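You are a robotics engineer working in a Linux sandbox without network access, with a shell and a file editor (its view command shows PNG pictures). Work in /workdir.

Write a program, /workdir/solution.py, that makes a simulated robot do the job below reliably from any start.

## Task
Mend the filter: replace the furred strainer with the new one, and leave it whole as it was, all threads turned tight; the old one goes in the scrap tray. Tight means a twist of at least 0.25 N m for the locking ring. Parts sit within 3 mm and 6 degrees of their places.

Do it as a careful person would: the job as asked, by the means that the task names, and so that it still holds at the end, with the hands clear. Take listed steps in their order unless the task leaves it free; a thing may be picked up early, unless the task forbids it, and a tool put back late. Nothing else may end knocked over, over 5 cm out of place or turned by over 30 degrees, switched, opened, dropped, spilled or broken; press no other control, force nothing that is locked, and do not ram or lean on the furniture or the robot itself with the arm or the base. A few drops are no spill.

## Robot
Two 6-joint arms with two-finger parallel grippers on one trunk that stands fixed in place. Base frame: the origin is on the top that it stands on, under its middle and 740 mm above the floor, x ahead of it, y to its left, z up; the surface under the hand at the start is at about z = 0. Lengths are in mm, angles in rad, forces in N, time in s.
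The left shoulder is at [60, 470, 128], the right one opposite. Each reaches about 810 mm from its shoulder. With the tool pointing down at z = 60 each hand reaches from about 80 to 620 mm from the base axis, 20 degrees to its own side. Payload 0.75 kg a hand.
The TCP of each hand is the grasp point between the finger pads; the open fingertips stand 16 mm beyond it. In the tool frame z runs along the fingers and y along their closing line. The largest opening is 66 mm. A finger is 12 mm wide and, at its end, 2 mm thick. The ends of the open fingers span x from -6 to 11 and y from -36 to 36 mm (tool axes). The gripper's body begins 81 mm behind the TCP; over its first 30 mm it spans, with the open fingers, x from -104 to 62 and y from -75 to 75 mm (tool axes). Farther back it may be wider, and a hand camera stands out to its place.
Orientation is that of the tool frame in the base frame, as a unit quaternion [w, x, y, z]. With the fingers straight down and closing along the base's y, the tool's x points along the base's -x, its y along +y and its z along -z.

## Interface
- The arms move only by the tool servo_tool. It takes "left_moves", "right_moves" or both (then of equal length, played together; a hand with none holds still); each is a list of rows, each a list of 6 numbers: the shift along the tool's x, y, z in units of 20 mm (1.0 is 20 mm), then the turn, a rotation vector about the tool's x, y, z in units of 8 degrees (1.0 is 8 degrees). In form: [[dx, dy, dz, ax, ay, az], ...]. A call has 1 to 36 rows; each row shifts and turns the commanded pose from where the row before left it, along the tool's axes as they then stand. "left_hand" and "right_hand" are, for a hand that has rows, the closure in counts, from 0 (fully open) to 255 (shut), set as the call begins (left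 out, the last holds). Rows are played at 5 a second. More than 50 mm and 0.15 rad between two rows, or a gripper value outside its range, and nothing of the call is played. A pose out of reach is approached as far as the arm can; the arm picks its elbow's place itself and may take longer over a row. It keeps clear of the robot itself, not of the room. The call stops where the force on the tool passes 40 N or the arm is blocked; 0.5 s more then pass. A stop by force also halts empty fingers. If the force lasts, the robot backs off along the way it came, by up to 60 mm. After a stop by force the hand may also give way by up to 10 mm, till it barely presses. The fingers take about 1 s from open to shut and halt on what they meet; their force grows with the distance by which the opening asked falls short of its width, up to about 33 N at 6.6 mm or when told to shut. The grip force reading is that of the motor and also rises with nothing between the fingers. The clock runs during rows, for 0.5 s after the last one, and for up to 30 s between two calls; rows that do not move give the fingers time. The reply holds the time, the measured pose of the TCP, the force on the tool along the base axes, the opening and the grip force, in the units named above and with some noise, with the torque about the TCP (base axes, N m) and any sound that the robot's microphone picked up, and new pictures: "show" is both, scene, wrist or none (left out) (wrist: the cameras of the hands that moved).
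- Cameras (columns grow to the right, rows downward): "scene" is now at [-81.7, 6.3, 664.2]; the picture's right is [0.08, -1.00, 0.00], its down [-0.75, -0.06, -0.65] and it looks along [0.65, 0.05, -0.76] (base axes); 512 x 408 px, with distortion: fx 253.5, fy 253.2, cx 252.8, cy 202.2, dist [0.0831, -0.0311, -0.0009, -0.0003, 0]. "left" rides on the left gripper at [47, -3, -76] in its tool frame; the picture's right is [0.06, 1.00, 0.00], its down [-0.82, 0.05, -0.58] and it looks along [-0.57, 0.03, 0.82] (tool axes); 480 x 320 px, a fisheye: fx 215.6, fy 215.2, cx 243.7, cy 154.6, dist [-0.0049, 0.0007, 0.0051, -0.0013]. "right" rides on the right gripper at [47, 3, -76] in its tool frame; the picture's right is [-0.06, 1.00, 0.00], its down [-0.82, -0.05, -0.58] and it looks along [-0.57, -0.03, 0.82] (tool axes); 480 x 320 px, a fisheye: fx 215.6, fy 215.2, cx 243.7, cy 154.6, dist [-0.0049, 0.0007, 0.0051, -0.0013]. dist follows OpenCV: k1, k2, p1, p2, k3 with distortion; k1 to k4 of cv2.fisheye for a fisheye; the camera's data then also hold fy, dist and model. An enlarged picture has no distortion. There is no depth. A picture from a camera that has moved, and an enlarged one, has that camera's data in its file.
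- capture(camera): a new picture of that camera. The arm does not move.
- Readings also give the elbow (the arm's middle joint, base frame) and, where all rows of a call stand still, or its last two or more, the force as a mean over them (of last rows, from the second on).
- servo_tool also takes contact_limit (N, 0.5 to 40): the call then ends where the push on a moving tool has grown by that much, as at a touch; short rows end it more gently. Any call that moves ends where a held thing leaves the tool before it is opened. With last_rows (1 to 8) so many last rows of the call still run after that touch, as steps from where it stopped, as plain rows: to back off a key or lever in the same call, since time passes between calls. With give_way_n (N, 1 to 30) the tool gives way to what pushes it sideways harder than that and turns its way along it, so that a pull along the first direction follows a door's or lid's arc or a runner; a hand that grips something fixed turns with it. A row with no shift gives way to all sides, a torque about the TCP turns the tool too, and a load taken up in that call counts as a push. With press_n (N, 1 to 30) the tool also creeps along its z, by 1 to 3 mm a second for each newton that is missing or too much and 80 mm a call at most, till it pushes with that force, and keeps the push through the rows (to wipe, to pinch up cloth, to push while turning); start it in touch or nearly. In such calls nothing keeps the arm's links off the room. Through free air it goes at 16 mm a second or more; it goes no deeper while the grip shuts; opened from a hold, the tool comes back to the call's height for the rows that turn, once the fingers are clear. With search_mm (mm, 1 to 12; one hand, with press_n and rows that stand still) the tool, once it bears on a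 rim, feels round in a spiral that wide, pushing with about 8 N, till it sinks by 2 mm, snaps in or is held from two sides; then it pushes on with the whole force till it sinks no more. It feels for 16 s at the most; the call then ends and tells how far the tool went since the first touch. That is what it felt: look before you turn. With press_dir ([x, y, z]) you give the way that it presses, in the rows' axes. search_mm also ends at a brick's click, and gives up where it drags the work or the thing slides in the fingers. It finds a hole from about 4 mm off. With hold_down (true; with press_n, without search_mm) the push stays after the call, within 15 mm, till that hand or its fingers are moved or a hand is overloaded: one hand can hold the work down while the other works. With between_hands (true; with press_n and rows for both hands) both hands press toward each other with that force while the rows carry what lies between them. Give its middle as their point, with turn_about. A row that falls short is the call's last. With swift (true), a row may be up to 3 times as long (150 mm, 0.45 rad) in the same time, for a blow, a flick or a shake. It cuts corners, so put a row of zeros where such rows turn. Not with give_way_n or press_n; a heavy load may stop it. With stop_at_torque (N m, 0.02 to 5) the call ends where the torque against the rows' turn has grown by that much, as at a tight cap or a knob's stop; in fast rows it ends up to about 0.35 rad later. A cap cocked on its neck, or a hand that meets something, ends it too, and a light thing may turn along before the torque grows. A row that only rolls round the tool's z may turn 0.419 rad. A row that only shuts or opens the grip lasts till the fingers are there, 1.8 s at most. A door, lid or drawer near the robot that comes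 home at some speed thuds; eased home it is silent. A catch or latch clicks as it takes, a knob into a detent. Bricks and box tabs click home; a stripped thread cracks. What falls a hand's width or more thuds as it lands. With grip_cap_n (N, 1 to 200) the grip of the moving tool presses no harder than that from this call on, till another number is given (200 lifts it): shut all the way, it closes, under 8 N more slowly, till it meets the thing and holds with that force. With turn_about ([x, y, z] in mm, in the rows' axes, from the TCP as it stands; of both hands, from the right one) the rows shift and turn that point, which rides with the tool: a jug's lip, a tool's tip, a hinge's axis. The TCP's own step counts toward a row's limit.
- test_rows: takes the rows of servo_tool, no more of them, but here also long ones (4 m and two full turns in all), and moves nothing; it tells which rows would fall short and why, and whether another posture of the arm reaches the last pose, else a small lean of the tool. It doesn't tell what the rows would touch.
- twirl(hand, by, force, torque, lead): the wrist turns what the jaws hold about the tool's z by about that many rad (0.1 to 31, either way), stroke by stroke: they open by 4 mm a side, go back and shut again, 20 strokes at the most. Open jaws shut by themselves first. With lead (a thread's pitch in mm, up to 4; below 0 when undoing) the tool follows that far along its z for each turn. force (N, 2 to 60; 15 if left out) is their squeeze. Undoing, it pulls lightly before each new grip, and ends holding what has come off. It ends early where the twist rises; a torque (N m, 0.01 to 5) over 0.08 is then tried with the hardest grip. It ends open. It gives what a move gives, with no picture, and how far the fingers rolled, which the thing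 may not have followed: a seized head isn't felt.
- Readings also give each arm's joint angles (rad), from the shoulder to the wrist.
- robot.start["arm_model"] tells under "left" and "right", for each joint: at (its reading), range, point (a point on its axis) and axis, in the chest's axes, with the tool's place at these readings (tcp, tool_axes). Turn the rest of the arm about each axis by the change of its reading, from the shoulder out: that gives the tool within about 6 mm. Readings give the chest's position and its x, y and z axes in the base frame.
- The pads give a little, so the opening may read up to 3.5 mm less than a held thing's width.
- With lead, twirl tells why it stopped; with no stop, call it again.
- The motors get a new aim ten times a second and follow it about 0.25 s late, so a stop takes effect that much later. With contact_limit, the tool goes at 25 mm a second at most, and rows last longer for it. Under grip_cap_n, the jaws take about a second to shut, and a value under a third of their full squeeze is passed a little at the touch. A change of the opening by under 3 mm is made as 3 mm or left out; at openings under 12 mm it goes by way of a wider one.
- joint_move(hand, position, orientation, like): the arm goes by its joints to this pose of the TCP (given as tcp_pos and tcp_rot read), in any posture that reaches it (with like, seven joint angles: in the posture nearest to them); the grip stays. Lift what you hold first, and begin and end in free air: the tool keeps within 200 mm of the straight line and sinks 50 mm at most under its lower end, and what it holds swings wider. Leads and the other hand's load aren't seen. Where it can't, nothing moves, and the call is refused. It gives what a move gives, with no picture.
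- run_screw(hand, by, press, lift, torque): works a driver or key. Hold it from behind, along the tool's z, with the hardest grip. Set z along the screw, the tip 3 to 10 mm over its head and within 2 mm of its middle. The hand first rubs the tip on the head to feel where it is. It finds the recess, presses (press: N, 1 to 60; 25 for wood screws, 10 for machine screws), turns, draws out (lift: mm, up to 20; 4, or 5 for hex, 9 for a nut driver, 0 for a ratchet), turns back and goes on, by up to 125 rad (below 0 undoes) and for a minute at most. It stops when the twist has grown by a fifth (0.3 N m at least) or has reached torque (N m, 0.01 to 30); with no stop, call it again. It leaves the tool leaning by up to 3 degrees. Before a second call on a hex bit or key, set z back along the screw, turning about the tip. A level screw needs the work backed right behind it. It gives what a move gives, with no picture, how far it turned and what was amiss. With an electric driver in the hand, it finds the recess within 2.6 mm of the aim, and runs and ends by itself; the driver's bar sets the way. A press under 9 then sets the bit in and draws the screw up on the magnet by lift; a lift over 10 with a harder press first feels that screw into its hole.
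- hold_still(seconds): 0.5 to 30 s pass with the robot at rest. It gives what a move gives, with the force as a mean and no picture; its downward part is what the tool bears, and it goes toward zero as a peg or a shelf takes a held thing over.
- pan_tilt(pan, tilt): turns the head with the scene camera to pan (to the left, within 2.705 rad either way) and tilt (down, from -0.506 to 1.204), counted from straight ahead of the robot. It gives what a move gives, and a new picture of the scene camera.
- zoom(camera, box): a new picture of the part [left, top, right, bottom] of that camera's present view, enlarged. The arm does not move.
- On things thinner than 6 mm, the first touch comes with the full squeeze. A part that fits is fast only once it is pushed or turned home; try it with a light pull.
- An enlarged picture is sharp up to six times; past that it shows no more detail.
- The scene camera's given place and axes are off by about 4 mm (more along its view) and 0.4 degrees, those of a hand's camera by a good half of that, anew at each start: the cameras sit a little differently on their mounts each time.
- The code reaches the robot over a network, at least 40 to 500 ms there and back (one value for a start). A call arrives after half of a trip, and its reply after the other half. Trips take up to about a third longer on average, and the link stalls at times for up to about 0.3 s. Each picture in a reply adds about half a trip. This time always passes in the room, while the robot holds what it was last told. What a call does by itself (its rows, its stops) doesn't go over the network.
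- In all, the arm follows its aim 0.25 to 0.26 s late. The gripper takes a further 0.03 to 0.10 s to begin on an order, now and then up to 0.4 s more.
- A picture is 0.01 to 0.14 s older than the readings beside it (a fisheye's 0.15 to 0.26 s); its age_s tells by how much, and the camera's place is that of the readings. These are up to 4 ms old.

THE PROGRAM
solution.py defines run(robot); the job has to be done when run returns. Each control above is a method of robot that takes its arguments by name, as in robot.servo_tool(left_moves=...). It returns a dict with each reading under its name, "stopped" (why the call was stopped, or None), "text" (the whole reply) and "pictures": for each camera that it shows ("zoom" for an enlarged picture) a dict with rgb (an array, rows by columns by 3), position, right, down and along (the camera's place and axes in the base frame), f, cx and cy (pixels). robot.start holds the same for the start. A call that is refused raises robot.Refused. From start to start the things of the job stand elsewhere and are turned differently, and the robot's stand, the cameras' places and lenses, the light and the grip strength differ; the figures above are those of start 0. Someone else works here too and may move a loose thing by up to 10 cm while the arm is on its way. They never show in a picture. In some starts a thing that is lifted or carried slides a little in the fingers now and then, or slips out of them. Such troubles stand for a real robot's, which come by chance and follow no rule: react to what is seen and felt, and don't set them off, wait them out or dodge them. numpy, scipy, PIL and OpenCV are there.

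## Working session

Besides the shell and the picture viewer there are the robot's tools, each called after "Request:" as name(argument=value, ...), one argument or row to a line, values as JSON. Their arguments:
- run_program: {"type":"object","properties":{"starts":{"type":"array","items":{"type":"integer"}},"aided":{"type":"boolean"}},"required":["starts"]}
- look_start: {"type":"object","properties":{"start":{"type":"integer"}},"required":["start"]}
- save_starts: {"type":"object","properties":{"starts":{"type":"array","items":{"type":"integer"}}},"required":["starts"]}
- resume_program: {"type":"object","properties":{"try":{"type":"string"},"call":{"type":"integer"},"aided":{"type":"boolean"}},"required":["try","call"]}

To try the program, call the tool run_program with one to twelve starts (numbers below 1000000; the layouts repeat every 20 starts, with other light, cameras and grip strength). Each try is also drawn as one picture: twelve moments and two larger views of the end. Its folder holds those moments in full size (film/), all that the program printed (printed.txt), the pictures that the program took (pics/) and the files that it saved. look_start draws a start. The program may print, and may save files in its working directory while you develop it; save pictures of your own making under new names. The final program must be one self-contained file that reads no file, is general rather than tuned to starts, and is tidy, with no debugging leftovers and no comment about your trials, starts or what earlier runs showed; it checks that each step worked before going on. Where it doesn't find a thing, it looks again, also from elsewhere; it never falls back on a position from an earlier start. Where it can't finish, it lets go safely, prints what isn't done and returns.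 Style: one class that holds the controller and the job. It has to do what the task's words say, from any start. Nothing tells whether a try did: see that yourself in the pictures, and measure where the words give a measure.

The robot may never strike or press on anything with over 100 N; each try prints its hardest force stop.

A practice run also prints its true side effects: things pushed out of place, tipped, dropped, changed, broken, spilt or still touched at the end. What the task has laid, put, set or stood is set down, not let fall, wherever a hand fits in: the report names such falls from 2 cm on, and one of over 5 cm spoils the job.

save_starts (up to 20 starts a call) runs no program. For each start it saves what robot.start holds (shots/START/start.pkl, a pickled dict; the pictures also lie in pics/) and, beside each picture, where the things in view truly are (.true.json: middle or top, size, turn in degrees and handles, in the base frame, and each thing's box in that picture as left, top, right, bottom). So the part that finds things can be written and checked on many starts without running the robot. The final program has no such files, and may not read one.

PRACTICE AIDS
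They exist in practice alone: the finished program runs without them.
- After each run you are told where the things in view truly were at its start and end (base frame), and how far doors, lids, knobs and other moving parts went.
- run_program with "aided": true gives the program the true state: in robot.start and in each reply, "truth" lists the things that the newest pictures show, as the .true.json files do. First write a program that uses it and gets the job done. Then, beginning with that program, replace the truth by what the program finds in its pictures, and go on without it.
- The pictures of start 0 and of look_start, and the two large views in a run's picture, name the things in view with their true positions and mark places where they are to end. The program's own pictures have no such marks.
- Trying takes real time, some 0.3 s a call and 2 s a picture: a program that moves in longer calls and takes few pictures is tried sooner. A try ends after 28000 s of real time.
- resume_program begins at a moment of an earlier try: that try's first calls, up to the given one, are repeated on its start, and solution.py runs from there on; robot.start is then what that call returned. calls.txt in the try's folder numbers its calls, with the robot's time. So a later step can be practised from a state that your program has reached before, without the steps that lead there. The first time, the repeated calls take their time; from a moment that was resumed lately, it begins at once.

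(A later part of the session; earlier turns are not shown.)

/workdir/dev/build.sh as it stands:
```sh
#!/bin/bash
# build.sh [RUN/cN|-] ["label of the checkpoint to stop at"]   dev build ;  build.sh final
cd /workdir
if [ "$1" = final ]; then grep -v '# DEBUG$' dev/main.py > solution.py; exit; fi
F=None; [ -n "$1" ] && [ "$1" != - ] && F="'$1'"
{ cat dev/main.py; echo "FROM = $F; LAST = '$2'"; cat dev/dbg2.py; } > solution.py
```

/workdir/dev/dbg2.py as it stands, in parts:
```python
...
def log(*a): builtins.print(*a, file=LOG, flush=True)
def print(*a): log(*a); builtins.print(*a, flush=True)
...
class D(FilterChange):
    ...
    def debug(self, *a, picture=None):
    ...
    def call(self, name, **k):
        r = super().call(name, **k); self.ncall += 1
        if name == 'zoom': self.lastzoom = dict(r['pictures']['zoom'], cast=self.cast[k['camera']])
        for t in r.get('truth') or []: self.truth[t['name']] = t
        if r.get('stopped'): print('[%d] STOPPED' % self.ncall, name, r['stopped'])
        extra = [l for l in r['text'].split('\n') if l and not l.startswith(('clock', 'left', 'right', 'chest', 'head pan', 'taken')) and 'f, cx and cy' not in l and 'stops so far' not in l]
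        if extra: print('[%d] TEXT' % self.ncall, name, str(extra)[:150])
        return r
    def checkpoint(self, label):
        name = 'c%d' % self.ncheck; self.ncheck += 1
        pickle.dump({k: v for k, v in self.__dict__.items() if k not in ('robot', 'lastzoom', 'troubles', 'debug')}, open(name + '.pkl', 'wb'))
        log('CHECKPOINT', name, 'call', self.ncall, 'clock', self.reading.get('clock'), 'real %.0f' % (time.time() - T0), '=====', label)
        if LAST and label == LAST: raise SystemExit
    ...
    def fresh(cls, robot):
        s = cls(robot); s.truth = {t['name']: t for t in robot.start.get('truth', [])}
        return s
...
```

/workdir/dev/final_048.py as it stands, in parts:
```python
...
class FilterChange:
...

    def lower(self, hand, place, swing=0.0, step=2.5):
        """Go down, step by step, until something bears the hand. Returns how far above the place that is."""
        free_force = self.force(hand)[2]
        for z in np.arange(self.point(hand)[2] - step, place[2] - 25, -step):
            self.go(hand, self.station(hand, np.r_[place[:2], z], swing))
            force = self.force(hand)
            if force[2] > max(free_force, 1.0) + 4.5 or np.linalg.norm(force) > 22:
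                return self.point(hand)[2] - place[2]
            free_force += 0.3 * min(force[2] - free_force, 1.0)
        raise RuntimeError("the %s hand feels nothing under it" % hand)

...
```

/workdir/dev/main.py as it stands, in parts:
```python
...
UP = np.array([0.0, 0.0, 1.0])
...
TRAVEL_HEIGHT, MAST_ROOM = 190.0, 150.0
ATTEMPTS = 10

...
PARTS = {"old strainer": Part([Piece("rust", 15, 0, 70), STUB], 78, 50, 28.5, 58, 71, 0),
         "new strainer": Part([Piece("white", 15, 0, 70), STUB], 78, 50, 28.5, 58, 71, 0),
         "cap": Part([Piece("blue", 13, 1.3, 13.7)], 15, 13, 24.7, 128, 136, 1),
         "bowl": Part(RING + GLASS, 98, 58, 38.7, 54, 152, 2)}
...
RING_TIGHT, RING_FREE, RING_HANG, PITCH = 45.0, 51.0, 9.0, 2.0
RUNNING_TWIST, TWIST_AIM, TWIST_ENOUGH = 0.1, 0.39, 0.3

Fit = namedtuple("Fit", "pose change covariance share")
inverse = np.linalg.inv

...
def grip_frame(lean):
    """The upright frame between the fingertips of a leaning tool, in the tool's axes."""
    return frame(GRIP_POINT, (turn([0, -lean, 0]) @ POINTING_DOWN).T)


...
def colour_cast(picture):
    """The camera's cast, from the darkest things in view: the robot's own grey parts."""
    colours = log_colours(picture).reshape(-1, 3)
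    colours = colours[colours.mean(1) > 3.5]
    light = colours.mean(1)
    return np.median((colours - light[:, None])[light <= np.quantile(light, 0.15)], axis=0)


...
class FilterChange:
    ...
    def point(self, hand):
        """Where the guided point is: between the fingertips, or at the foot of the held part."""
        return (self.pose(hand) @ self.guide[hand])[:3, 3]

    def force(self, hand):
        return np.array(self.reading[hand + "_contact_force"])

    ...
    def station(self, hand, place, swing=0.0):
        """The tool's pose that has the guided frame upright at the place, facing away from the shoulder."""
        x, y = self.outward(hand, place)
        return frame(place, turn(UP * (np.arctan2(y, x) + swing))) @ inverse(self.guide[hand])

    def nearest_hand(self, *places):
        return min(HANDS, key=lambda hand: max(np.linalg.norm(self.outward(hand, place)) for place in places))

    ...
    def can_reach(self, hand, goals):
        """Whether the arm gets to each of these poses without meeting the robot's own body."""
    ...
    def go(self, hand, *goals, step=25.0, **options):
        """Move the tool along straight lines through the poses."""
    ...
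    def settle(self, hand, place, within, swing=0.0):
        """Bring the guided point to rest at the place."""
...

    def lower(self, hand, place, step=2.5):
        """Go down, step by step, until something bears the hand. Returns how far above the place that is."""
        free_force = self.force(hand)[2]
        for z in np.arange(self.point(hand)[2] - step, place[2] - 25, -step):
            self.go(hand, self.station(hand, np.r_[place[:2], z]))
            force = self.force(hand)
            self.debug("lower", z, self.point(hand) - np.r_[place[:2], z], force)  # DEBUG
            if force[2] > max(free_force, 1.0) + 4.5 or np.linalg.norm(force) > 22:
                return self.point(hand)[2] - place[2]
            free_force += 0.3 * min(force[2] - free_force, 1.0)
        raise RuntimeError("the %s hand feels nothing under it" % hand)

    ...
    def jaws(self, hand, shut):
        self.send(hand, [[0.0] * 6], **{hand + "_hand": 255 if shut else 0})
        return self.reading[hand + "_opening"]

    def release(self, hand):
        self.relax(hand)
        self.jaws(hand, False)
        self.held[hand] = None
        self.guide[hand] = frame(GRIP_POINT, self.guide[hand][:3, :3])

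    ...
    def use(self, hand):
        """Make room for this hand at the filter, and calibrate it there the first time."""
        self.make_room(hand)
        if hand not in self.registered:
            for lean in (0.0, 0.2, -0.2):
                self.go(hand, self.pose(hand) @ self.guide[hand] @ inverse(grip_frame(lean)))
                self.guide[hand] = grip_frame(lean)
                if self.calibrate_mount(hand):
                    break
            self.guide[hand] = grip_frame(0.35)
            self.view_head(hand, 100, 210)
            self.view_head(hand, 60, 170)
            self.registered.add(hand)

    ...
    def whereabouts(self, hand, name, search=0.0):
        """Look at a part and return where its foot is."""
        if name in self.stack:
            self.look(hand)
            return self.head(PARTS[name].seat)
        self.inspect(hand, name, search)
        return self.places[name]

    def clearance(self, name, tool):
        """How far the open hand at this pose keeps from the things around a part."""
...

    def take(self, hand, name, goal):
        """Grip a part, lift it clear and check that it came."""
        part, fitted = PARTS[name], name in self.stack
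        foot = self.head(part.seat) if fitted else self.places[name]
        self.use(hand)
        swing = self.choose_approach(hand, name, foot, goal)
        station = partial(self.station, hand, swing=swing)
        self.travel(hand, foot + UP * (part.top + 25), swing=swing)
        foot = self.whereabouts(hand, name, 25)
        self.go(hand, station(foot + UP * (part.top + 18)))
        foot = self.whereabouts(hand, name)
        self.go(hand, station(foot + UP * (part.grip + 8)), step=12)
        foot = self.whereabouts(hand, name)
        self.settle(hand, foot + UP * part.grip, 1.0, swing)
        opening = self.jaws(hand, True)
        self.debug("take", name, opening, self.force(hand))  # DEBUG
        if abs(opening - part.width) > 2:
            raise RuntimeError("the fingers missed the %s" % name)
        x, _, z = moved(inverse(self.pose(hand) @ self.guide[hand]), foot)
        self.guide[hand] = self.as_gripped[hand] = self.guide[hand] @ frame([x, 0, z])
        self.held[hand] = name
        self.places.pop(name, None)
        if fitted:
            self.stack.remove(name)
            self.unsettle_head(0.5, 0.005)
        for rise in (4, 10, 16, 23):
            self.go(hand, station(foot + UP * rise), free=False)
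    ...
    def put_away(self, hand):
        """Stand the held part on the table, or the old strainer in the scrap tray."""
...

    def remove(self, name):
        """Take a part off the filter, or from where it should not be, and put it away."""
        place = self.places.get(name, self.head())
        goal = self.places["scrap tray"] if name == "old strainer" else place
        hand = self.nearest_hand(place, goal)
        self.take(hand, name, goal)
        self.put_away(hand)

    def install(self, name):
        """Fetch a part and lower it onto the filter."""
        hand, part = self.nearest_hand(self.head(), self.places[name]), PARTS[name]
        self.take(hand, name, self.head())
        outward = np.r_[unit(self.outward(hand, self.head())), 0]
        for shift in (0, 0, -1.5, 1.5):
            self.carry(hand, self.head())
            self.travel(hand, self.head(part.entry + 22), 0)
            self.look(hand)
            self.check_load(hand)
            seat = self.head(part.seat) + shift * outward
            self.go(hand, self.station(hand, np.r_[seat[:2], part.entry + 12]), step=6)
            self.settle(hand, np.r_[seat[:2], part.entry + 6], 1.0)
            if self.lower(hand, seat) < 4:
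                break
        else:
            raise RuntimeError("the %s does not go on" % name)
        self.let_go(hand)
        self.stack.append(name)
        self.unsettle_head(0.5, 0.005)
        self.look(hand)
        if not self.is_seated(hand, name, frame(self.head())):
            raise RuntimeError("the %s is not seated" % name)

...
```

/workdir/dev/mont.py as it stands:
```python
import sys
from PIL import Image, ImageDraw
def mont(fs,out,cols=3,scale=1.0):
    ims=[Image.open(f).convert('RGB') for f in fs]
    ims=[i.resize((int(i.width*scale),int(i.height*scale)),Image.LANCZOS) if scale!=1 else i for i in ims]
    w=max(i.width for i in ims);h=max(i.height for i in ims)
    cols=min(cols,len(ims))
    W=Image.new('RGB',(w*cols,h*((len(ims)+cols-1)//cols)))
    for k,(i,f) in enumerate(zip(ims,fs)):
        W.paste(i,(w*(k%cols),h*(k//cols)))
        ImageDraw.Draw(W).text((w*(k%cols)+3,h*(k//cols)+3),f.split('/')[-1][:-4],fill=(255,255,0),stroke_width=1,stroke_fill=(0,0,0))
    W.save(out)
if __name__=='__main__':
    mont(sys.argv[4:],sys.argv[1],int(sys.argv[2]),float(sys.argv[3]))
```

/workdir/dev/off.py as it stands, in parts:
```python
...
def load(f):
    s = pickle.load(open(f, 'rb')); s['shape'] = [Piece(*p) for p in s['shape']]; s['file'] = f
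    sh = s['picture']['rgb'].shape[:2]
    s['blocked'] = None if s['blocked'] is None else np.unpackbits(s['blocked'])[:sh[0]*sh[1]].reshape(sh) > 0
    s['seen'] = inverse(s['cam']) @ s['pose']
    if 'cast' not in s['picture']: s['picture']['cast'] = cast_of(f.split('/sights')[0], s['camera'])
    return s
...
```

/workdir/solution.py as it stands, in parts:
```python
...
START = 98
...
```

```bash
cd /workdir && sed -i 's/^START = 118/START = 98/' solution.py && grep -c "^START = 98" solution.py; sed -n 205,231p runs/052_start119/calls.txt | tr '\n' ';'
```

```text
1
205 314.5 s zoom;206 315.9 s servo_tool;207 316.0 s zoom;208 316.3 s test_rows;209 318.2 s servo_tool;210 318.3 s zoom;211 319.3 s servo_tool;212 319.4 s zoom;213 321.0 s servo_tool;214 321.1 s zoom;215 322.1 s servo_tool;216 323.5 s servo_tool;217 324.4 s servo_tool;218 325.2 s servo_tool;219 326.1 s servo_tool;220 327.0 s servo_tool;221 327.8 s servo_tool;222 328.7 s servo_tool;223 329.9 s servo_tool;224 330.8 s servo_tool;225 331.6 s servo_tool;226 337.9 s servo_tool;227 338.7 s servo_tool;228 339.6 s servo_tool;229 340.4 s servo_tool;230 341.6 s pan_tilt;231 341.8 s capture;
```

Request:
resume_program(
  try="048_start98",
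  call=626,
  aided=true,
)

```text
start 98: the program ran to its end; ended at 855 s after 58 calls; force stops 1, the hardest at 40 N; side effects: none; picture: runs/056_start98/film.png
truly, at the start (base frame, mm): inlet filter head middle [378.0, 32.0, 36.0], turned -62.0 degrees; new strainer middle [268.0, 221.0, 43.0], turned -78.0 degrees; centring cap middle [378.0, 32.0, 136.0], turned -62.0 degrees; filter bowl middle [378.0, 32.0, 103.0], turned -62.0 degrees; locking ring middle [378.0, 32.0, 54.0], turned -62.0 degrees; furred strainer middle [378.0, 32.0, 97.0], turned -62.0 degrees; scrap top [375.0, -191.0, 4.0], turned -61.0 degrees; cartridge tray middle [316.0, 287.0, 7.0], turned -78.0 degrees; scrap tray middle [375.0, -191.0, 13.0], turned -61.0 degrees; filter leaflet middle [605.0, 40.0, 133.0], turned -90.0 degrees
truly, at the end (base frame, mm): inlet filter head middle [374.0, 39.0, 36.0], turned -63.0 degrees; new strainer middle [374.0, 39.0, 97.0], turned -77.0 degrees; centring cap middle [374.0, 38.0, 136.0], turned -141.0 degrees; filter bowl middle [374.0, 38.0, 103.0], turned -64.0 degrees; locking ring middle [374.0, 39.0, 54.0], turned -9.0 degrees; furred strainer middle [389.0, -193.0, 43.0], turned -80.0 degrees; scrap top [375.0, -191.0, 4.0], turned -61.0 degrees; cartridge tray middle [316.0, 287.0, 7.0], turned -78.0 degrees; scrap tray middle [375.0, -191.0, 13.0], turned -61.0 degrees
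gripped (57.0, -63.0) tw 0.18
tighter 0.57:57/-63 0.63:57/-63 0.58:57/-63 0.58:57/-63 0.61:57/-63 0.45:57/-63 0.41:57/-63 0.25:57/-63 0.46:57/-63 0.57:56/-63 0.66:56/-63 0.65:55/-63 0.84:54/-63 0.66:54/-63
```

```bash
cd /workdir && dev/build.sh final && cmp solution.py dev/final_052.py && echo same
```

```text
same
```

Request:
run_program(
  starts=[122,123,124,125,126,127,128,129,130,131,132,133],
  aided=false,
)

```text
start 122: the program ran to its end; ended at 760 s after 530 calls; force stops 0; side effects: none; picture: runs/057_start122/film.png
truly, at the start (base frame, mm): inlet filter head middle [298.0, 3.0, 36.0], turned -53.0 degrees; new strainer middle [231.0, 206.0, 43.0], turned -85.0 degrees; centring cap middle [298.0, 3.0, 136.0], turned -53.0 degrees; filter bowl middle [298.0, 3.0, 103.0], turned -53.0 degrees; locking ring middle [298.0, 3.0, 54.0], turned -53.0 degrees; furred strainer middle [298.0, 3.0, 97.0], turned -53.0 degrees; scrap top [276.0, -231.0, 4.0], turned -61.0 degrees; scrap tray middle [276.0, -231.0, 13.0], turned -61.0 degrees; cartridge tray middle [286.0, 267.0, 7.0], turned -85.0 degrees; filter leaflet middle [555.0, -10.0, 133.0], turned -90.0 degrees
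truly, at the end (base frame, mm): inlet filter head middle [292.0, 18.0, 36.0], turned -53.0 degrees; new strainer middle [292.0, 17.0, 97.0], turned -91.0 degrees; centring cap middle [292.0, 17.0, 136.0], turned 16.0 degrees; filter bowl middle [292.0, 17.0, 103.0], turned -49.0 degrees; locking ring middle [292.0, 18.0, 55.0], turned -5.0 degrees; furred strainer middle [277.0, -230.0, 43.0], turned -67.0 degrees; scrap top [276.0, -231.0, 4.0], turned -61.0 degrees; cartridge tray middle [286.0, 267.0, 7.0], turned -85.0 degrees; scrap tray middle [276.0, -231.0, 13.0], turned -61.0 degrees
The filter is mended.

start 123: the program ran to its end; ended at 671 s after 548 calls; force stops 0; side effects: none; picture: runs/057_start123/film.png
truly, at the start (base frame, mm): inlet filter head middle [401.0, 53.0, 36.0], turned -124.0 degrees; new strainer middle [271.0, 253.0, 43.0], turned -83.0 degrees; centring cap middle [401.0, 53.0, 136.0], turned -124.0 degrees; filter bowl middle [401.0, 53.0, 103.0], turned -124.0 degrees; locking ring middle [401.0, 53.0, 54.0], turned -124.0 degrees; furred strainer middle [401.0, 53.0, 97.0], turned -124.0 degrees; scrap top [333.0, -219.0, 4.0], turned -84.0 degrees; scrap tray middle [333.0, -219.0, 13.0], turned -84.0 degrees; cartridge tray middle [324.0, 315.0, 7.0], turned -83.0 degrees; filter leaflet middle [611.0, 28.0, 133.0], turned -90.0 degrees
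truly, at the end (base frame, mm): inlet filter head middle [385.0, 70.0, 36.0], turned -127.0 degrees; new strainer middle [385.0, 69.0, 97.0], turned -86.0 degrees; centring cap middle [386.0, 69.0, 136.0], turned -125.0 degrees; filter bowl middle [386.0, 69.0, 103.0], turned -125.0 degrees; locking ring middle [385.0, 70.0, 54.0], turned -92.0 degrees; furred strainer middle [331.0, -214.0, 43.0], turned -139.0 degrees; scrap top [333.0, -219.0, 4.0], turned -84.0 degrees; cartridge tray middle [324.0, 315.0, 7.0], turned -83.0 degrees; scrap tray middle [333.0, -219.0, 13.0], turned -84.0 degrees
The filter is mended.

start 124: the program ran to its end; ended at 727 s after 524 calls; force stops 0; side effects: none; picture: runs/057_start124/film.png
truly, at the start (base frame, mm): inlet filter head middle [317.0, 53.0, 36.0], turned -57.0 degrees; new strainer middle [227.0, 275.0, 43.0], turned -102.0 degrees; centring cap middle [317.0, 53.0, 136.0], turned -57.0 degrees; filter bowl middle [317.0, 53.0, 103.0], turned -57.0 degrees; locking ring middle [317.0, 53.0, 54.0], turned -57.0 degrees; furred strainer middle [317.0, 53.0, 97.0], turned -57.0 degrees; scrap top [292.0, -218.0, 4.0], turned -84.0 degrees; cartridge tray middle [297.0, 316.0, 7.0], turned -102.0 degrees; scrap tray middle [292.0, -218.0, 13.0], turned -84.0 degrees; filter leaflet middle [555.0, 40.0, 133.0], turned -90.0 degrees
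truly, at the end (base frame, mm): inlet filter head middle [308.0, 67.0, 36.0], turned -58.0 degrees; new strainer middle [307.0, 67.0, 97.0], turned -111.0 degrees; centring cap middle [308.0, 67.0, 136.0], turned -45.0 degrees; filter bowl middle [308.0, 67.0, 103.0], turned -28.0 degrees; locking ring middle [308.0, 67.0, 54.0], turned 33.0 degrees; furred strainer middle [293.0, -219.0, 43.0], turned -74.0 degrees; scrap top [292.0, -218.0, 4.0], turned -84.0 degrees; cartridge tray middle [297.0, 316.0, 7.0], turned -102.0 degrees; scrap tray middle [292.0, -218.0, 13.0], turned -84.0 degrees
The filter is mended.

start 125: the program ran to its end; ended at 818 s after 533 calls; force stops 0; side effects: none; picture: runs/057_start125/film.png
truly, at the start (base frame, mm): inlet filter head middle [246.0, -78.0, 36.0], turned -86.0 degrees; new strainer middle [270.0, 146.0, 43.0], turned -83.0 degrees; centring cap middle [246.0, -78.0, 136.0], turned -86.0 degrees; filter bowl middle [246.0, -78.0, 103.0], turned -86.0 degrees; locking ring middle [246.0, -78.0, 54.0], turned -86.0 degrees; furred strainer middle [246.0, -78.0, 97.0], turned -86.0 degrees; scrap top [326.0, -252.0, 4.0], turned -93.0 degrees; scrap tray middle [326.0, -252.0, 13.0], turned -93.0 degrees; cartridge tray middle [323.0, 207.0, 7.0], turned -83.0 degrees; filter leaflet middle [604.0, -8.0, 133.0], turned -91.0 degrees
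truly, at the end (base frame, mm): inlet filter head middle [237.0, -96.0, 36.0], turned -91.0 degrees; new strainer middle [238.0, -96.0, 97.0], turned -104.0 degrees; centring cap middle [238.0, -95.0, 136.0], turned -125.0 degrees; filter bowl middle [237.0, -96.0, 103.0], turned -53.0 degrees; locking ring middle [237.0, -96.0, 54.0], turned -46.0 degrees; furred strainer middle [335.0, -256.0, 43.0], turned -92.0 degrees; scrap top [326.0, -252.0, 4.0], turned -93.0 degrees; scrap tray middle [326.0, -252.0, 13.0], turned -93.0 degrees; cartridge tray middle [323.0, 207.0, 7.0], turned -83.0 degrees
The filter is mended.

start 126: the program ran to its end; ended at 684 s after 533 calls; force stops 0; side effects: none; picture: runs/057_start126/film.png
truly, at the start (base frame, mm): inlet filter head middle [272.0, -14.0, 36.0], turned -104.0 degrees; new strainer middle [252.0, 274.0, 43.0], turned -99.0 degrees; centring cap middle [272.0, -14.0, 136.0], turned -104.0 degrees; filter bowl middle [272.0, -14.0, 103.0], turned -104.0 degrees; locking ring middle [272.0, -14.0, 54.0], turned -104.0 degrees; furred strainer middle [272.0, -14.0, 97.0], turned -104.0 degrees; scrap top [337.0, -236.0, 4.0], turned -90.0 degrees; scrap tray middle [337.0, -236.0, 13.0], turned -90.0 degrees; cartridge tray middle [320.0, 319.0, 7.0], turned -99.0 degrees; filter leaflet middle [610.0, 48.0, 133.0], turned -90.0 degrees
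truly, at the end (base frame, mm): inlet filter head middle [268.0, -23.0, 36.0], turned -104.0 degrees; new strainer middle [268.0, -23.0, 97.0], turned -120.0 degrees; centring cap middle [268.0, -23.0, 136.0], turned -138.0 degrees; filter bowl middle [268.0, -22.0, 103.0], turned -60.0 degrees; locking ring middle [268.0, -23.0, 55.0], turned -45.0 degrees; furred strainer middle [343.0, -242.0, 43.0], turned -130.0 degrees; scrap top [337.0, -236.0, 4.0], turned -90.0 degrees; cartridge tray middle [320.0, 319.0, 7.0], turned -99.0 degrees; scrap tray middle [337.0, -236.0, 13.0], turned -90.0 degrees
The filter is mended.

start 127: the program ran to its end; ended at 849 s after 544 calls; force stops 0; side effects: none; picture: runs/057_start127/film.png
truly, at the start (base frame, mm): inlet filter head middle [294.0, -57.0, 36.0], turned -60.0 degrees; new strainer middle [252.0, 110.0, 43.0], turned -89.0 degrees; centring cap middle [294.0, -57.0, 136.0], turned -60.0 degrees; filter bowl middle [294.0, -57.0, 103.0], turned -60.0 degrees; locking ring middle [294.0, -57.0, 54.0], turned -60.0 degrees; furred strainer middle [294.0, -57.0, 97.0], turned -60.0 degrees; scrap top [383.0, -345.0, 4.0], turned -116.0 degrees; scrap tray middle [383.0, -345.0, 13.0], turned -116.0 degrees; filter leaflet middle [605.0, -60.0, 133.0], turned -90.0 degrees; cartridge tray middle [311.0, 165.0, 7.0], turned -89.0 degrees
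truly, at the end (base frame, mm): inlet filter head middle [285.0, -70.0, 36.0], turned -62.0 degrees; new strainer middle [286.0, -70.0, 97.0], turned -95.0 degrees; centring cap middle [286.0, -70.0, 136.0], turned -53.0 degrees; filter bowl middle [286.0, -70.0, 103.0], turned -15.0 degrees; locking ring middle [285.0, -70.0, 54.0], turned -5.0 degrees; furred strainer middle [382.0, -350.0, 43.0], turned -93.0 degrees; scrap top [383.0, -345.0, 4.0], turned -116.0 degrees; scrap tray middle [383.0, -345.0, 13.0], turned -116.0 degrees; cartridge tray middle [311.0, 165.0, 7.0], turned -89.0 degrees
Trouble: the bowl is not seated.
The filter is mended.

start 128: the program ran to its end; ended at 871 s after 550 calls; force stops 0; side effects: none; picture: runs/057_start128/film.png
truly, at the start (base frame, mm): inlet filter head middle [157.0, -46.0, 36.0], turned -63.0 degrees; new strainer middle [190.0, 232.0, 43.0], turned -103.0 degrees; centring cap middle [157.0, -46.0, 136.0], turned -63.0 degrees; filter bowl middle [157.0, -46.0, 103.0], turned -63.0 degrees; locking ring middle [157.0, -46.0, 54.0], turned -63.0 degrees; furred strainer middle [157.0, -46.0, 97.0], turned -63.0 degrees; scrap top [326.0, -255.0, 4.0], turned -85.0 degrees; scrap tray middle [326.0, -255.0, 13.0], turned -85.0 degrees; filter leaflet middle [556.0, -6.0, 133.0], turned -89.0 degrees; cartridge tray middle [261.0, 272.0, 7.0], turned -103.0 degrees
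truly, at the end (base frame, mm): inlet filter head middle [152.0, -66.0, 36.0], turned -67.0 degrees; new strainer middle [152.0, -65.0, 97.0], turned -122.0 degrees; centring cap middle [152.0, -65.0, 136.0], turned -43.0 degrees; filter bowl middle [152.0, -65.0, 103.0], turned -57.0 degrees; locking ring middle [152.0, -66.0, 55.0], turned -44.0 degrees; furred strainer middle [326.0, -260.0, 43.0], turned -83.0 degrees; scrap top [326.0, -255.0, 4.0], turned -85.0 degrees; scrap tray middle [326.0, -255.0, 13.0], turned -85.0 degrees; cartridge tray middle [261.0, 272.0, 7.0], turned -103.0 degrees
The filter is mended.

start 129: the program ran to its end; ended at 772 s after 543 calls; force stops 0; side effects: none; picture: runs/057_start129/film.png
truly, at the start (base frame, mm): inlet filter head middle [195.0, 42.0, 36.0], turned -48.0 degrees; new strainer middle [301.0, 267.0, 43.0], turned -91.0 degrees; centring cap middle [195.0, 42.0, 136.0], turned -48.0 degrees; filter bowl middle [195.0, 42.0, 103.0], turned -48.0 degrees; locking ring middle [195.0, 42.0, 54.0], turned -48.0 degrees; furred strainer middle [195.0, 42.0, 97.0], turned -48.0 degrees; scrap top [349.0, -160.0, 4.0], turned -79.0 degrees; scrap tray middle [349.0, -160.0, 13.0], turned -79.0 degrees; cartridge tray middle [361.0, 322.0, 7.0], turned -91.0 degrees; filter leaflet middle [605.0, 90.0, 133.0], turned -90.0 degrees
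truly, at the end (base frame, mm): inlet filter head middle [195.0, 56.0, 36.0], turned -47.0 degrees; new strainer middle [195.0, 56.0, 97.0], turned -121.0 degrees; centring cap middle [194.0, 56.0, 136.0], turned -48.0 degrees; filter bowl middle [195.0, 56.0, 103.0], turned -50.0 degrees; locking ring middle [195.0, 56.0, 54.0], turned -39.0 degrees; furred strainer middle [350.0, -154.0, 43.0], turned -76.0 degrees; scrap top [349.0, -160.0, 4.0], turned -79.0 degrees; cartridge tray middle [361.0, 322.0, 7.0], turned -91.0 degrees; scrap tray middle [349.0, -160.0, 13.0], turned -79.0 degrees
The filter is mended.

start 130: the program ran to its end; ended at 711 s after 527 calls; force stops 0; side effects: none; picture: runs/057_start130/film.png
truly, at the start (base frame, mm): inlet filter head middle [235.0, -56.0, 36.0], turned -91.0 degrees; new strainer middle [202.0, 255.0, 43.0], turned -116.0 degrees; centring cap middle [235.0, -56.0, 136.0], turned -91.0 degrees; filter bowl middle [235.0, -56.0, 103.0], turned -91.0 degrees; locking ring middle [235.0, -56.0, 54.0], turned -91.0 degrees; furred strainer middle [235.0, -56.0, 97.0], turned -91.0 degrees; scrap top [288.0, -253.0, 4.0], turned -107.0 degrees; scrap tray middle [288.0, -253.0, 13.0], turned -107.0 degrees; filter leaflet middle [555.0, -10.0, 133.0], turned -90.0 degrees; cartridge tray middle [280.0, 278.0, 7.0], turned -116.0 degrees
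truly, at the end (base frame, mm): inlet filter head middle [226.0, -70.0, 36.0], turned -93.0 degrees; new strainer middle [226.0, -70.0, 97.0], turned -134.0 degrees; centring cap middle [226.0, -70.0, 136.0], turned -64.0 degrees; filter bowl middle [226.0, -70.0, 103.0], turned -47.0 degrees; locking ring middle [226.0, -70.0, 54.0], turned -57.0 degrees; furred strainer middle [287.0, -254.0, 43.0], turned -89.0 degrees; scrap top [288.0, -253.0, 4.0], turned -107.0 degrees; cartridge tray middle [280.0, 278.0, 7.0], turned -116.0 degrees; scrap tray middle [288.0, -253.0, 13.0], turned -107.0 degrees
The filter is mended.

start 131: the program ran to its end; ended at 719 s after 568 calls; force stops 0; side effects: none; picture: runs/057_start131/film.png
truly, at the start (base frame, mm): inlet filter head middle [345.0, 63.0, 36.0], turned -6.0 degrees; new strainer middle [256.0, 295.0, 43.0], turned -95.0 degrees; centring cap middle [345.0, 63.0, 136.0], turned -6.0 degrees; filter bowl middle [345.0, 63.0, 103.0], turned -6.0 degrees; locking ring middle [345.0, 63.0, 54.0], turned -6.0 degrees; furred strainer middle [345.0, 63.0, 97.0], turned -6.0 degrees; scrap top [320.0, -181.0, 4.0], turned -60.0 degrees; cartridge tray middle [321.0, 345.0, 7.0], turned -95.0 degrees; scrap tray middle [320.0, -181.0, 13.0], turned -60.0 degrees; filter leaflet middle [606.0, 107.0, 133.0], turned -91.0 degrees
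truly, at the end (base frame, mm): inlet filter head middle [334.0, 79.0, 36.0], turned -7.0 degrees; new strainer middle [334.0, 78.0, 97.0], turned -108.0 degrees; centring cap middle [334.0, 78.0, 136.0], turned -8.0 degrees; filter bowl middle [335.0, 78.0, 103.0], turned -16.0 degrees; locking ring middle [334.0, 79.0, 55.0], turned 28.0 degrees; furred strainer middle [331.0, -179.0, 43.0], turned -22.0 degrees; scrap top [320.0, -181.0, 4.0], turned -60.0 degrees; cartridge tray middle [321.0, 345.0, 7.0], turned -95.0 degrees; scrap tray middle [320.0, -181.0, 13.0], turned -60.0 degrees
Trouble: the cap is not where it was.
The filter is mended.

start 132: the program ran to its end; ended at 1591 s after 1121 calls; force stops 0; side effects: none; picture: runs/057_start132/film.png
truly, at the start (base frame, mm): inlet filter head middle [208.0, -27.0, 36.0], turned -45.0 degrees; new strainer middle [230.0, 222.0, 43.0], turned -90.0 degrees; centring cap middle [208.0, -27.0, 136.0], turned -45.0 degrees; filter bowl middle [208.0, -27.0, 103.0], turned -45.0 degrees; locking ring middle [208.0, -27.0, 54.0], turned -45.0 degrees; furred strainer middle [208.0, -27.0, 97.0], turned -45.0 degrees; scrap top [320.0, -288.0, 4.0], turned -118.0 degrees; scrap tray middle [320.0, -288.0, 13.0], turned -118.0 degrees; cartridge tray middle [290.0, 277.0, 7.0], turned -90.0 degrees; filter leaflet middle [555.0, -15.0, 133.0], turned -89.0 degrees
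truly, at the end (base frame, mm): inlet filter head middle [203.0, -42.0, 36.0], turned -48.0 degrees; new strainer middle [203.0, -42.0, 97.0], turned -108.0 degrees; centring cap middle [355.0, -50.0, 8.0], turned 13.0 degrees; filter bowl middle [64.0, -142.0, 49.0], turned 24.0 degrees; locking ring middle [64.0, -143.0, 10.0], turned 24.0 degrees; furred strainer middle [320.0, -297.0, 43.0], turned -76.0 degrees; scrap top [320.0, -288.0, 4.0], turned -118.0 degrees; scrap tray middle [320.0, -288.0, 13.0], turned -118.0 degrees; cartridge tray middle [290.0, 277.0, 7.0], turned -90.0 degrees
Trouble: stopped in row 8 (right hand): the held thing left the tool; the commanded pose is now the measured one.
Trouble: stopped in row 5 (right hand): the held thing left the tool; the commanded pose is now the measured one.
Trouble: the cap does not go on.
Trouble: the cap does not go on.
Trouble: the cap does not go on.
Trouble: the cap does not go on.
Trouble: the cap does not go on.
Trouble: the cap does not go on.
Trouble: the cap does not go on.
Trouble: the cap does not go on.
Not done: fit the cap, fit the bowl, tighten the ring.

start 133: the program ran to its end; ended at 747 s after 544 calls; force stops 0; side effects: none; picture: runs/057_start133/film.png
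truly, at the start (base frame, mm): inlet filter head middle [299.0, 115.0, 36.0], turned -49.0 degrees; new strainer middle [276.0, 304.0, 43.0], turned -78.0 degrees; centring cap middle [299.0, 115.0, 136.0], turned -49.0 degrees; filter bowl middle [299.0, 115.0, 103.0], turned -49.0 degrees; locking ring middle [299.0, 115.0, 54.0], turned -49.0 degrees; furred strainer middle [299.0, 115.0, 97.0], turned -49.0 degrees; scrap top [319.0, -147.0, 4.0], turned -95.0 degrees; cartridge tray middle [323.0, 371.0, 7.0], turned -78.0 degrees; scrap tray middle [319.0, -147.0, 13.0], turned -95.0 degrees; filter leaflet middle [605.0, 90.0, 133.0], turned -90.0 degrees
truly, at the end (base frame, mm): inlet filter head middle [291.0, 129.0, 36.0], turned -51.0 degrees; new strainer middle [291.0, 128.0, 97.0], turned -96.0 degrees; centring cap middle [291.0, 128.0, 136.0], turned -51.0 degrees; filter bowl middle [291.0, 128.0, 103.0], turned -44.0 degrees; locking ring middle [291.0, 129.0, 55.0], turned 16.0 degrees; furred strainer middle [326.0, -149.0, 43.0], turned -69.0 degrees; scrap top [319.0, -147.0, 4.0], turned -95.0 degrees; cartridge tray middle [323.0, 371.0, 7.0], turned -78.0 degrees; scrap tray middle [319.0, -147.0, 13.0], turned -95.0 degrees
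The filter is mended.
```

```bash
cd /workdir; grep pan_tilt runs/057_start132/calls.txt | tr '\n' ';'; ls runs/057_start132/film | tr '\n' ' '; ls runs/057_start132/pics | grep scene.png | tr '\n' ' ' | cut -c1-900
```

```text
7 16.6 s pan_tilt;150 329.1 s pan_tilt;227 437.8 s pan_tilt;400 667.8 s pan_tilt;493 783.3 s pan_tilt;597 915.0 s pan_tilt;702 1047.4 s pan_tilt;804 1179.6 s pan_tilt;905 1309.9 s pan_tilt;999 1428.0 s pan_tilt;00_0s.png 01_154s.png 02_442s.png 03_675s.png 04_915s.png 05_1023s.png 06_1112s.png 07_1187s.png 08_1316s.png 09_1429s.png 10_1435s.png 11_1591s.png 000_scene.png 009_scene.png 010_scene.png 012_scene.png 014_scene.png 1053_scene.png 1054_scene.png 1057_scene.png 1059_scene.png 1061_scene.png 183_scene.png 184_scene.png 188_scene.png 190_scene.png 264_scene.png 265_scene.png 269_scene.png 271_scene.png 273_scene.png 275_scene.png 301_scene.png 444_scene.png 445_scene.png 448_scene.png 450_scene.png 452_scene.png 539_scene.png 540_scene.png 543_scene.png 545_scene.png 547_scene.png 645_scene.png 646_scene.png 649_scene.png 651_scene.png 653_scene.png 752_scene.png 753_scene.png 756_scene.png 758_scene.png 760_scene.png 856_scene.png 857_scene.png 860_scene.png 862_scene.png 864_scene.png 958_scene.png 959_scene.png 962_scene.png 964_scene.png 966_scene.png 
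```

View /workdir/runs/057_start132/film.png

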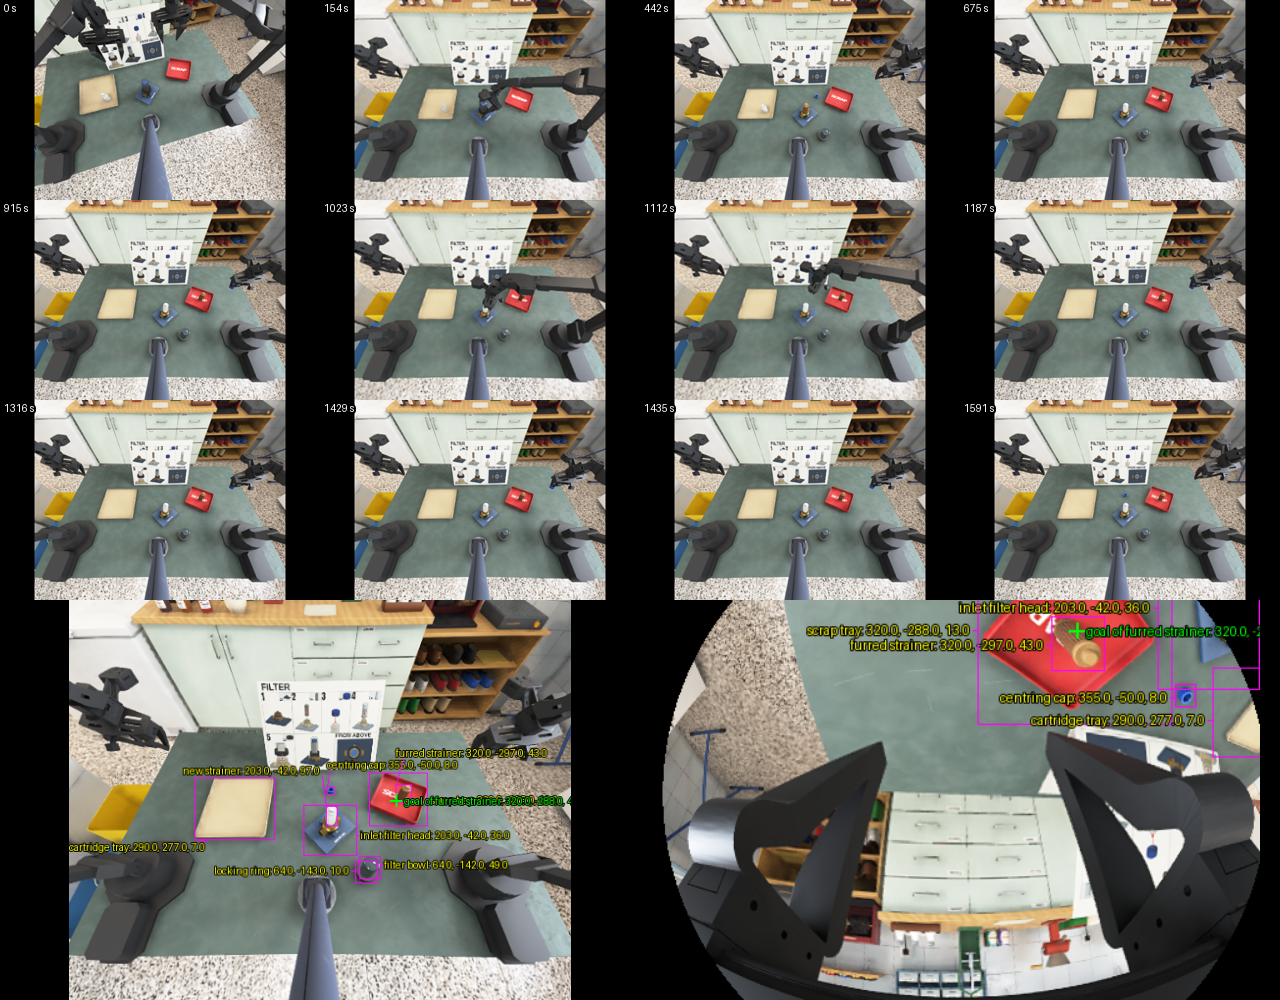

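```bash
cd /workdir && sed -n 196,228p runs/057_start132/calls.txt | tr '\n' ';'; echo; cd runs/057_start132/pics; F=$(ls | grep -E '^(2[3-7][0-9])_zoom.png' | tr '\n' ' '); echo $F; for f in $F; do python3 -c "
import json,sys; j=json.load(open('$f'.replace('.png','.json'))); print('$f'[:3], j['position'], end='; ')"; done; cd /workdir; python3 dev/mont.py /tmp/m132.png 5 0.5 $(for f in $F; do echo runs/057_start132/pics/$f; done)
```

```text
196 392.2 s zoom;197 393.0 s test_rows;198 396.7 s servo_tool;199 397.2 s zoom;200 398.7 s servo_tool;201 399.3 s zoom;202 401.0 s servo_tool;203 401.6 s zoom;204 403.1 s servo_tool;205 404.4 s servo_tool;206 405.6 s servo_tool;207 406.8 s servo_tool;208 408.5 s servo_tool;209 409.8 s servo_tool;210 411.0 s servo_tool;211 412.2 s servo_tool;212 413.5 s servo_tool;213 414.6 s servo_tool;214 415.2 s zoom;215 417.6 s servo_tool;216 418.1 s zoom;217 420.1 s servo_tool;218 420.6 s zoom;219 422.7 s servo_tool;220 423.9 s servo_tool;221 425.1 s servo_tool;222 427.1 s servo_tool;223 432.9 s servo_tool;224 434.0 s servo_tool;225 435.2 s servo_tool;226 436.4 s servo_tool;227 437.8 s pan_tilt;228 438.5 s capture;
231_zoom.png 235_zoom.png 237_zoom.png 239_zoom.png 251_zoom.png 253_zoom.png 255_zoom.png 266_zoom.png 267_zoom.png 268_zoom.png 270_zoom.png 272_zoom.png 274_zoom.png 276_zoom.png 279_zoom.png
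231 [60.7, -208.2, 185.1]; 235 [179.5, -107.2, 233.0]; 237 [178.0, -106.8, 224.7]; 239 [175.8, -108.1, 213.7]; 251 [177.7, -107.3, 235.2]; 253 [253.6, -144.7, 236.9]; 255 [308.8, -175.1, 233.7]; 266 [-89.6, -0.0, 653.8]; 267 [-89.6, -0.0, 653.8]; 268 [-89.6, -0.0, 653.8]; 270 [-89.6, -0.0, 653.8]; 272 [-89.6, -0.0, 653.8]; 274 [-89.6, -0.0, 653.8]; 276 [-89.6, -0.0, 653.8]; 279 [173.6, -112.1, 221.8]; 
```

View /tmp/m132.png

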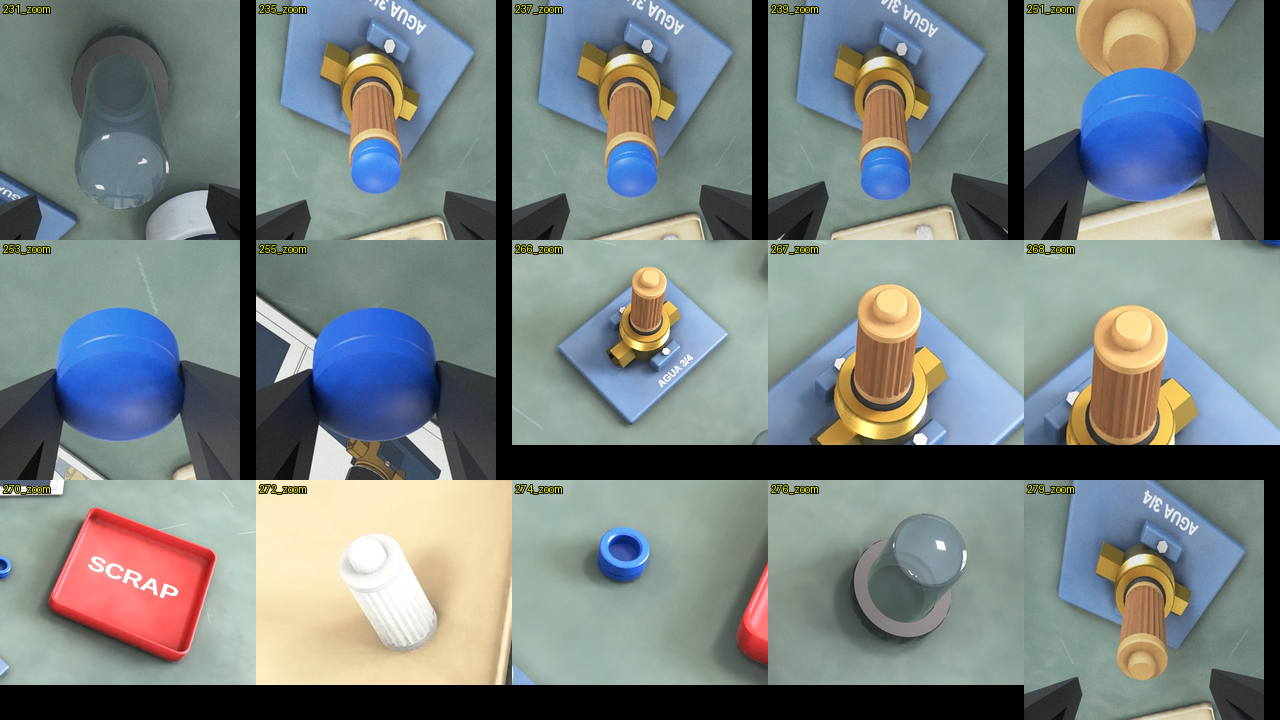

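```bash
cd /workdir && python3 - <<'E'
p='dev/main.py'; s=open(p).read()
s=s.replace('''RUNNING_TWIST, TWIST_AIM, TWIST_ENOUGH = 0.1, 0.39, 0.3
''','''RUNNING_TWIST, TWIST_AIM, TWIST_ENOUGH = 0.1, 0.39, 0.3
# The farthest that the hand can lean either way with its fingertips near the table.
LOW_LEANS = (0.87, -0.61)
''')
s=s.replace('def lower(self, hand, place, step=2.5):','def lower(self, hand, place, swing=0.0, step=2.5):')
s=s.replace('self.go(hand, self.station(hand, np.r_[place[:2], z]))\n            force','self.go(hand, self.station(hand, np.r_[place[:2], z], swing))\n            force')
s=s.replace('''    def nearest_hand(self, *places):''','''    def leaning(self, hand, lean, place, swing):
        """Guide the fingertips at this lean from now on. Returns the tool's pose that has them at the place."""
        self.guide[hand] = grip_frame(lean)
        return self.station(hand, place, swing)

    def nearest_hand(self, *places):''')
s=s.replace('''            self.guide[hand] = grip_frame(lean)
            room = self.clearance(name, self.station(hand, grip, swing))
''','''            room = self.clearance(name, self.leaning(hand, lean, grip, swing))
''')
s=s.replace('''            self.guide[hand] = grip_frame(lean)
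            if self.can_reach(hand, [self.station(hand, place, swing) for place in around]):
''','''            if self.can_reach(hand, [self.leaning(hand, lean, place, swing) for place in around]):
''')
s=s.replace('''        else:
            raise RuntimeError("the %s does not go on" % name)
''','''        else:
            if name == "cap":
                self.put_away(hand)
                self.turn_over(hand, name)
            raise RuntimeError("the %s did not go on" % name)
''')
s=s.replace('''    def remove(self, name):''','''    def turning_swing(self, hand, name, grip):
        """A swing at which the hand can lean far both ways about its grip on a part."""
        ways = [([self.leaning(hand, lean, grip, swing) for lean in np.linspace(*LOW_LEANS, 4)], swing)
                for swing in np.linspace(-1.5, 1.5, 11)]
        ways = [(min(min(self.clearance(name, tool) for tool in tools), 15) + abs(swing), swing, tools)
                for tools, swing in ways]
        for room, swing, tools in sorted(ways, key=lambda way: -way[0]):
            self.debug("turning", grip, swing, room)  # DEBUG
            if room > 0 and self.can_reach(hand, tools):
                return swing
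        raise RuntimeError("there is no room to turn the %s over" % name)

    def turn_over(self, hand, name):
        """Turn a low part upside down on the table, by two quarter turns with a new grip in between."""
        part, (forth, back) = PARTS[name], LOW_LEANS
        swing = self.turning_swing(hand, name, self.places[name] + UP * part.grip)
        self.go(hand, self.leaning(hand, forth, self.places[name] + UP * (part.top + 18), swing))
        grip = self.whereabouts(hand, name) + UP * part.grip
        ahead = (self.station(hand, grip, swing) @ self.guide[hand])[:3, 0]
        for place in (grip, grip + (part.top / 2 - part.grip) * ahead):
            self.go(hand, self.leaning(hand, forth, place + UP * 8, swing))
            self.settle(hand, place, 1.0, swing)
            self.shut_on(hand, name)
            self.go(hand, *(self.leaning(hand, lean, grip + UP * 15, swing) for lean in (forth, back)))
            self.lower(hand, grip, swing)
            self.release(hand)
            self.go(hand, self.station(hand, grip + UP * 8, swing))
        self.go(hand, self.station(hand, grip + UP * 60, swing), self.leaning(hand, 0.35, grip + UP * 120, swing))

    def remove(self, name):''')
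s=s.replace('''        opening = self.jaws(hand, True)
        self.debug("take", name, opening, self.force(hand))  # DEBUG
        if abs(opening - part.width) > 2:
            raise RuntimeError("the fingers missed the %s" % name)
''','''        self.shut_on(hand, name)
''')
s=s.replace('''    def take(self, hand, name, goal):''','''    def shut_on(self, hand, name):
        opening = self.jaws(hand, True)
        self.debug("take", name, opening, self.force(hand))  # DEBUG
        if abs(opening - PARTS[name].width) > 2:
            raise RuntimeError("the fingers missed the %s" % name)

    def take(self, hand, name, goal):''')
open(p,'w').write(s)
E
cat > dev/x58.py <<'E'

def adopt(robot, start):
    first = pickle.load(open('/workdir/shots/%d/start.pkl' % start, 'rb'))
    pics = {c: robot.capture(camera=c)['pictures'][c] for c in ('scene', 'left', 'right')}
    r = robot.hold_still(seconds=0.5)
    class R:
        Refused = robot.Refused
        def __getattr__(s, n): return getattr(robot, n)
    rr = R(); rr.start = dict(first, **{k: v for k, v in r.items() if k != 'pictures'}); rr.start['pictures'] = pics
    d = D.fresh(rr); d.cast = {c: colour_cast(p) for c, p in first['pictures'].items()}
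    return d
_call = D.call
def call(self, name, **k):
    r = _call(self, name, **k)
    if getattr(self, 'watch', False) and name == 'servo_tool':
        t = self.truth.get('centring cap'); h = self.active
        log('      [%d] cap' % self.ncall, t and (t['centre'], t['tilt']), 'point', self.point(h), 'F', self.force(h), self.reading[h + '_opening'])
    return r
D.call = call
_turn = D.turn_over
def turn_over(self, hand, name):
    self.checkpoint('turn over'); self.watch = True
    try: _turn(self, hand, name)
    finally: self.watch = False
    t = self.truth.get('centring cap'); print('turned over:', t and (t['centre'], t['tilt']))
D.turn_over = turn_over
def run(robot):
    d = adopt(robot, 132); d.stack = ['old strainer']; d.screwed = False; d.ring_height = RING_FREE
    try: d.run()
    except SystemExit: pass
E
sed -i "s/'f, cx and cy' not in l/'f, cx and cy' not in l and 'every row is in reach' not in l/" dev/dbg2.py
dev/build.sh - "install bowl" && cat dev/x58.py >> solution.py && sed -i 's/^ATTEMPTS = 10/ATTEMPTS = 3/' solution.py && python3 -m py_compile solution.py
```

```text
(no output)
```

Request:
save_starts(
  starts=[132],
)

```text
shots/132: start.pkl, pics/000_scene.true.json, pics/000_right.true.json, pics/000_left.true.json
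```

Request:
resume_program(
  try="057_start132",
  call=227,
  aided=true,
)

```text
start 132: the program ran to its end; ended at 789 s after 260 calls; force stops 0; side effects: none; picture: runs/059_start132/film.png
truly, at the start (base frame, mm): inlet filter head middle [208.0, -27.0, 36.0], turned -45.0 degrees; new strainer middle [230.0, 222.0, 43.0], turned -90.0 degrees; centring cap middle [208.0, -27.0, 136.0], turned -45.0 degrees; filter bowl middle [208.0, -27.0, 103.0], turned -45.0 degrees; locking ring middle [208.0, -27.0, 54.0], turned -45.0 degrees; furred strainer middle [208.0, -27.0, 97.0], turned -45.0 degrees; scrap top [320.0, -288.0, 4.0], turned -118.0 degrees; scrap tray middle [320.0, -288.0, 13.0], turned -118.0 degrees; cartridge tray middle [290.0, 277.0, 7.0], turned -90.0 degrees; filter leaflet middle [555.0, -15.0, 133.0], turned -89.0 degrees
truly, at the end (base frame, mm): inlet filter head middle [203.0, -42.0, 36.0], turned -48.0 degrees; new strainer middle [203.0, -42.0, 97.0], turned -110.0 degrees; centring cap middle [370.0, -49.0, 8.0], turned 129.0 degrees; filter bowl middle [64.0, -142.0, 49.0], turned 24.0 degrees; locking ring middle [64.0, -143.0, 10.0], turned 24.0 degrees; furred strainer middle [324.0, -291.0, 43.0], turned -75.0 degrees; scrap top [321.0, -288.0, 4.0], turned -118.0 degrees; filter leaflet middle [586.0, -11.0, 133.0], turned -84.0 degrees; scrap tray middle [321.0, -288.0, 13.0], turned -118.0 degrees; cartridge tray middle [290.0, 277.0, 7.0], turned -90.0 degrees
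turned over: ([370.0, -49.0, 8.0], 0)
Trouble: the cap did not go on.
Trouble: the right arm cannot reach [370. -47. 251.].
Trouble: the right arm cannot reach [370. -47. 251.].
Trouble: the right arm cannot reach [370. -48. 251.].
Trouble: the right arm cannot reach [370. -48. 251.].
Not done: fit the cap, fit the bowl, tighten the ring.
```

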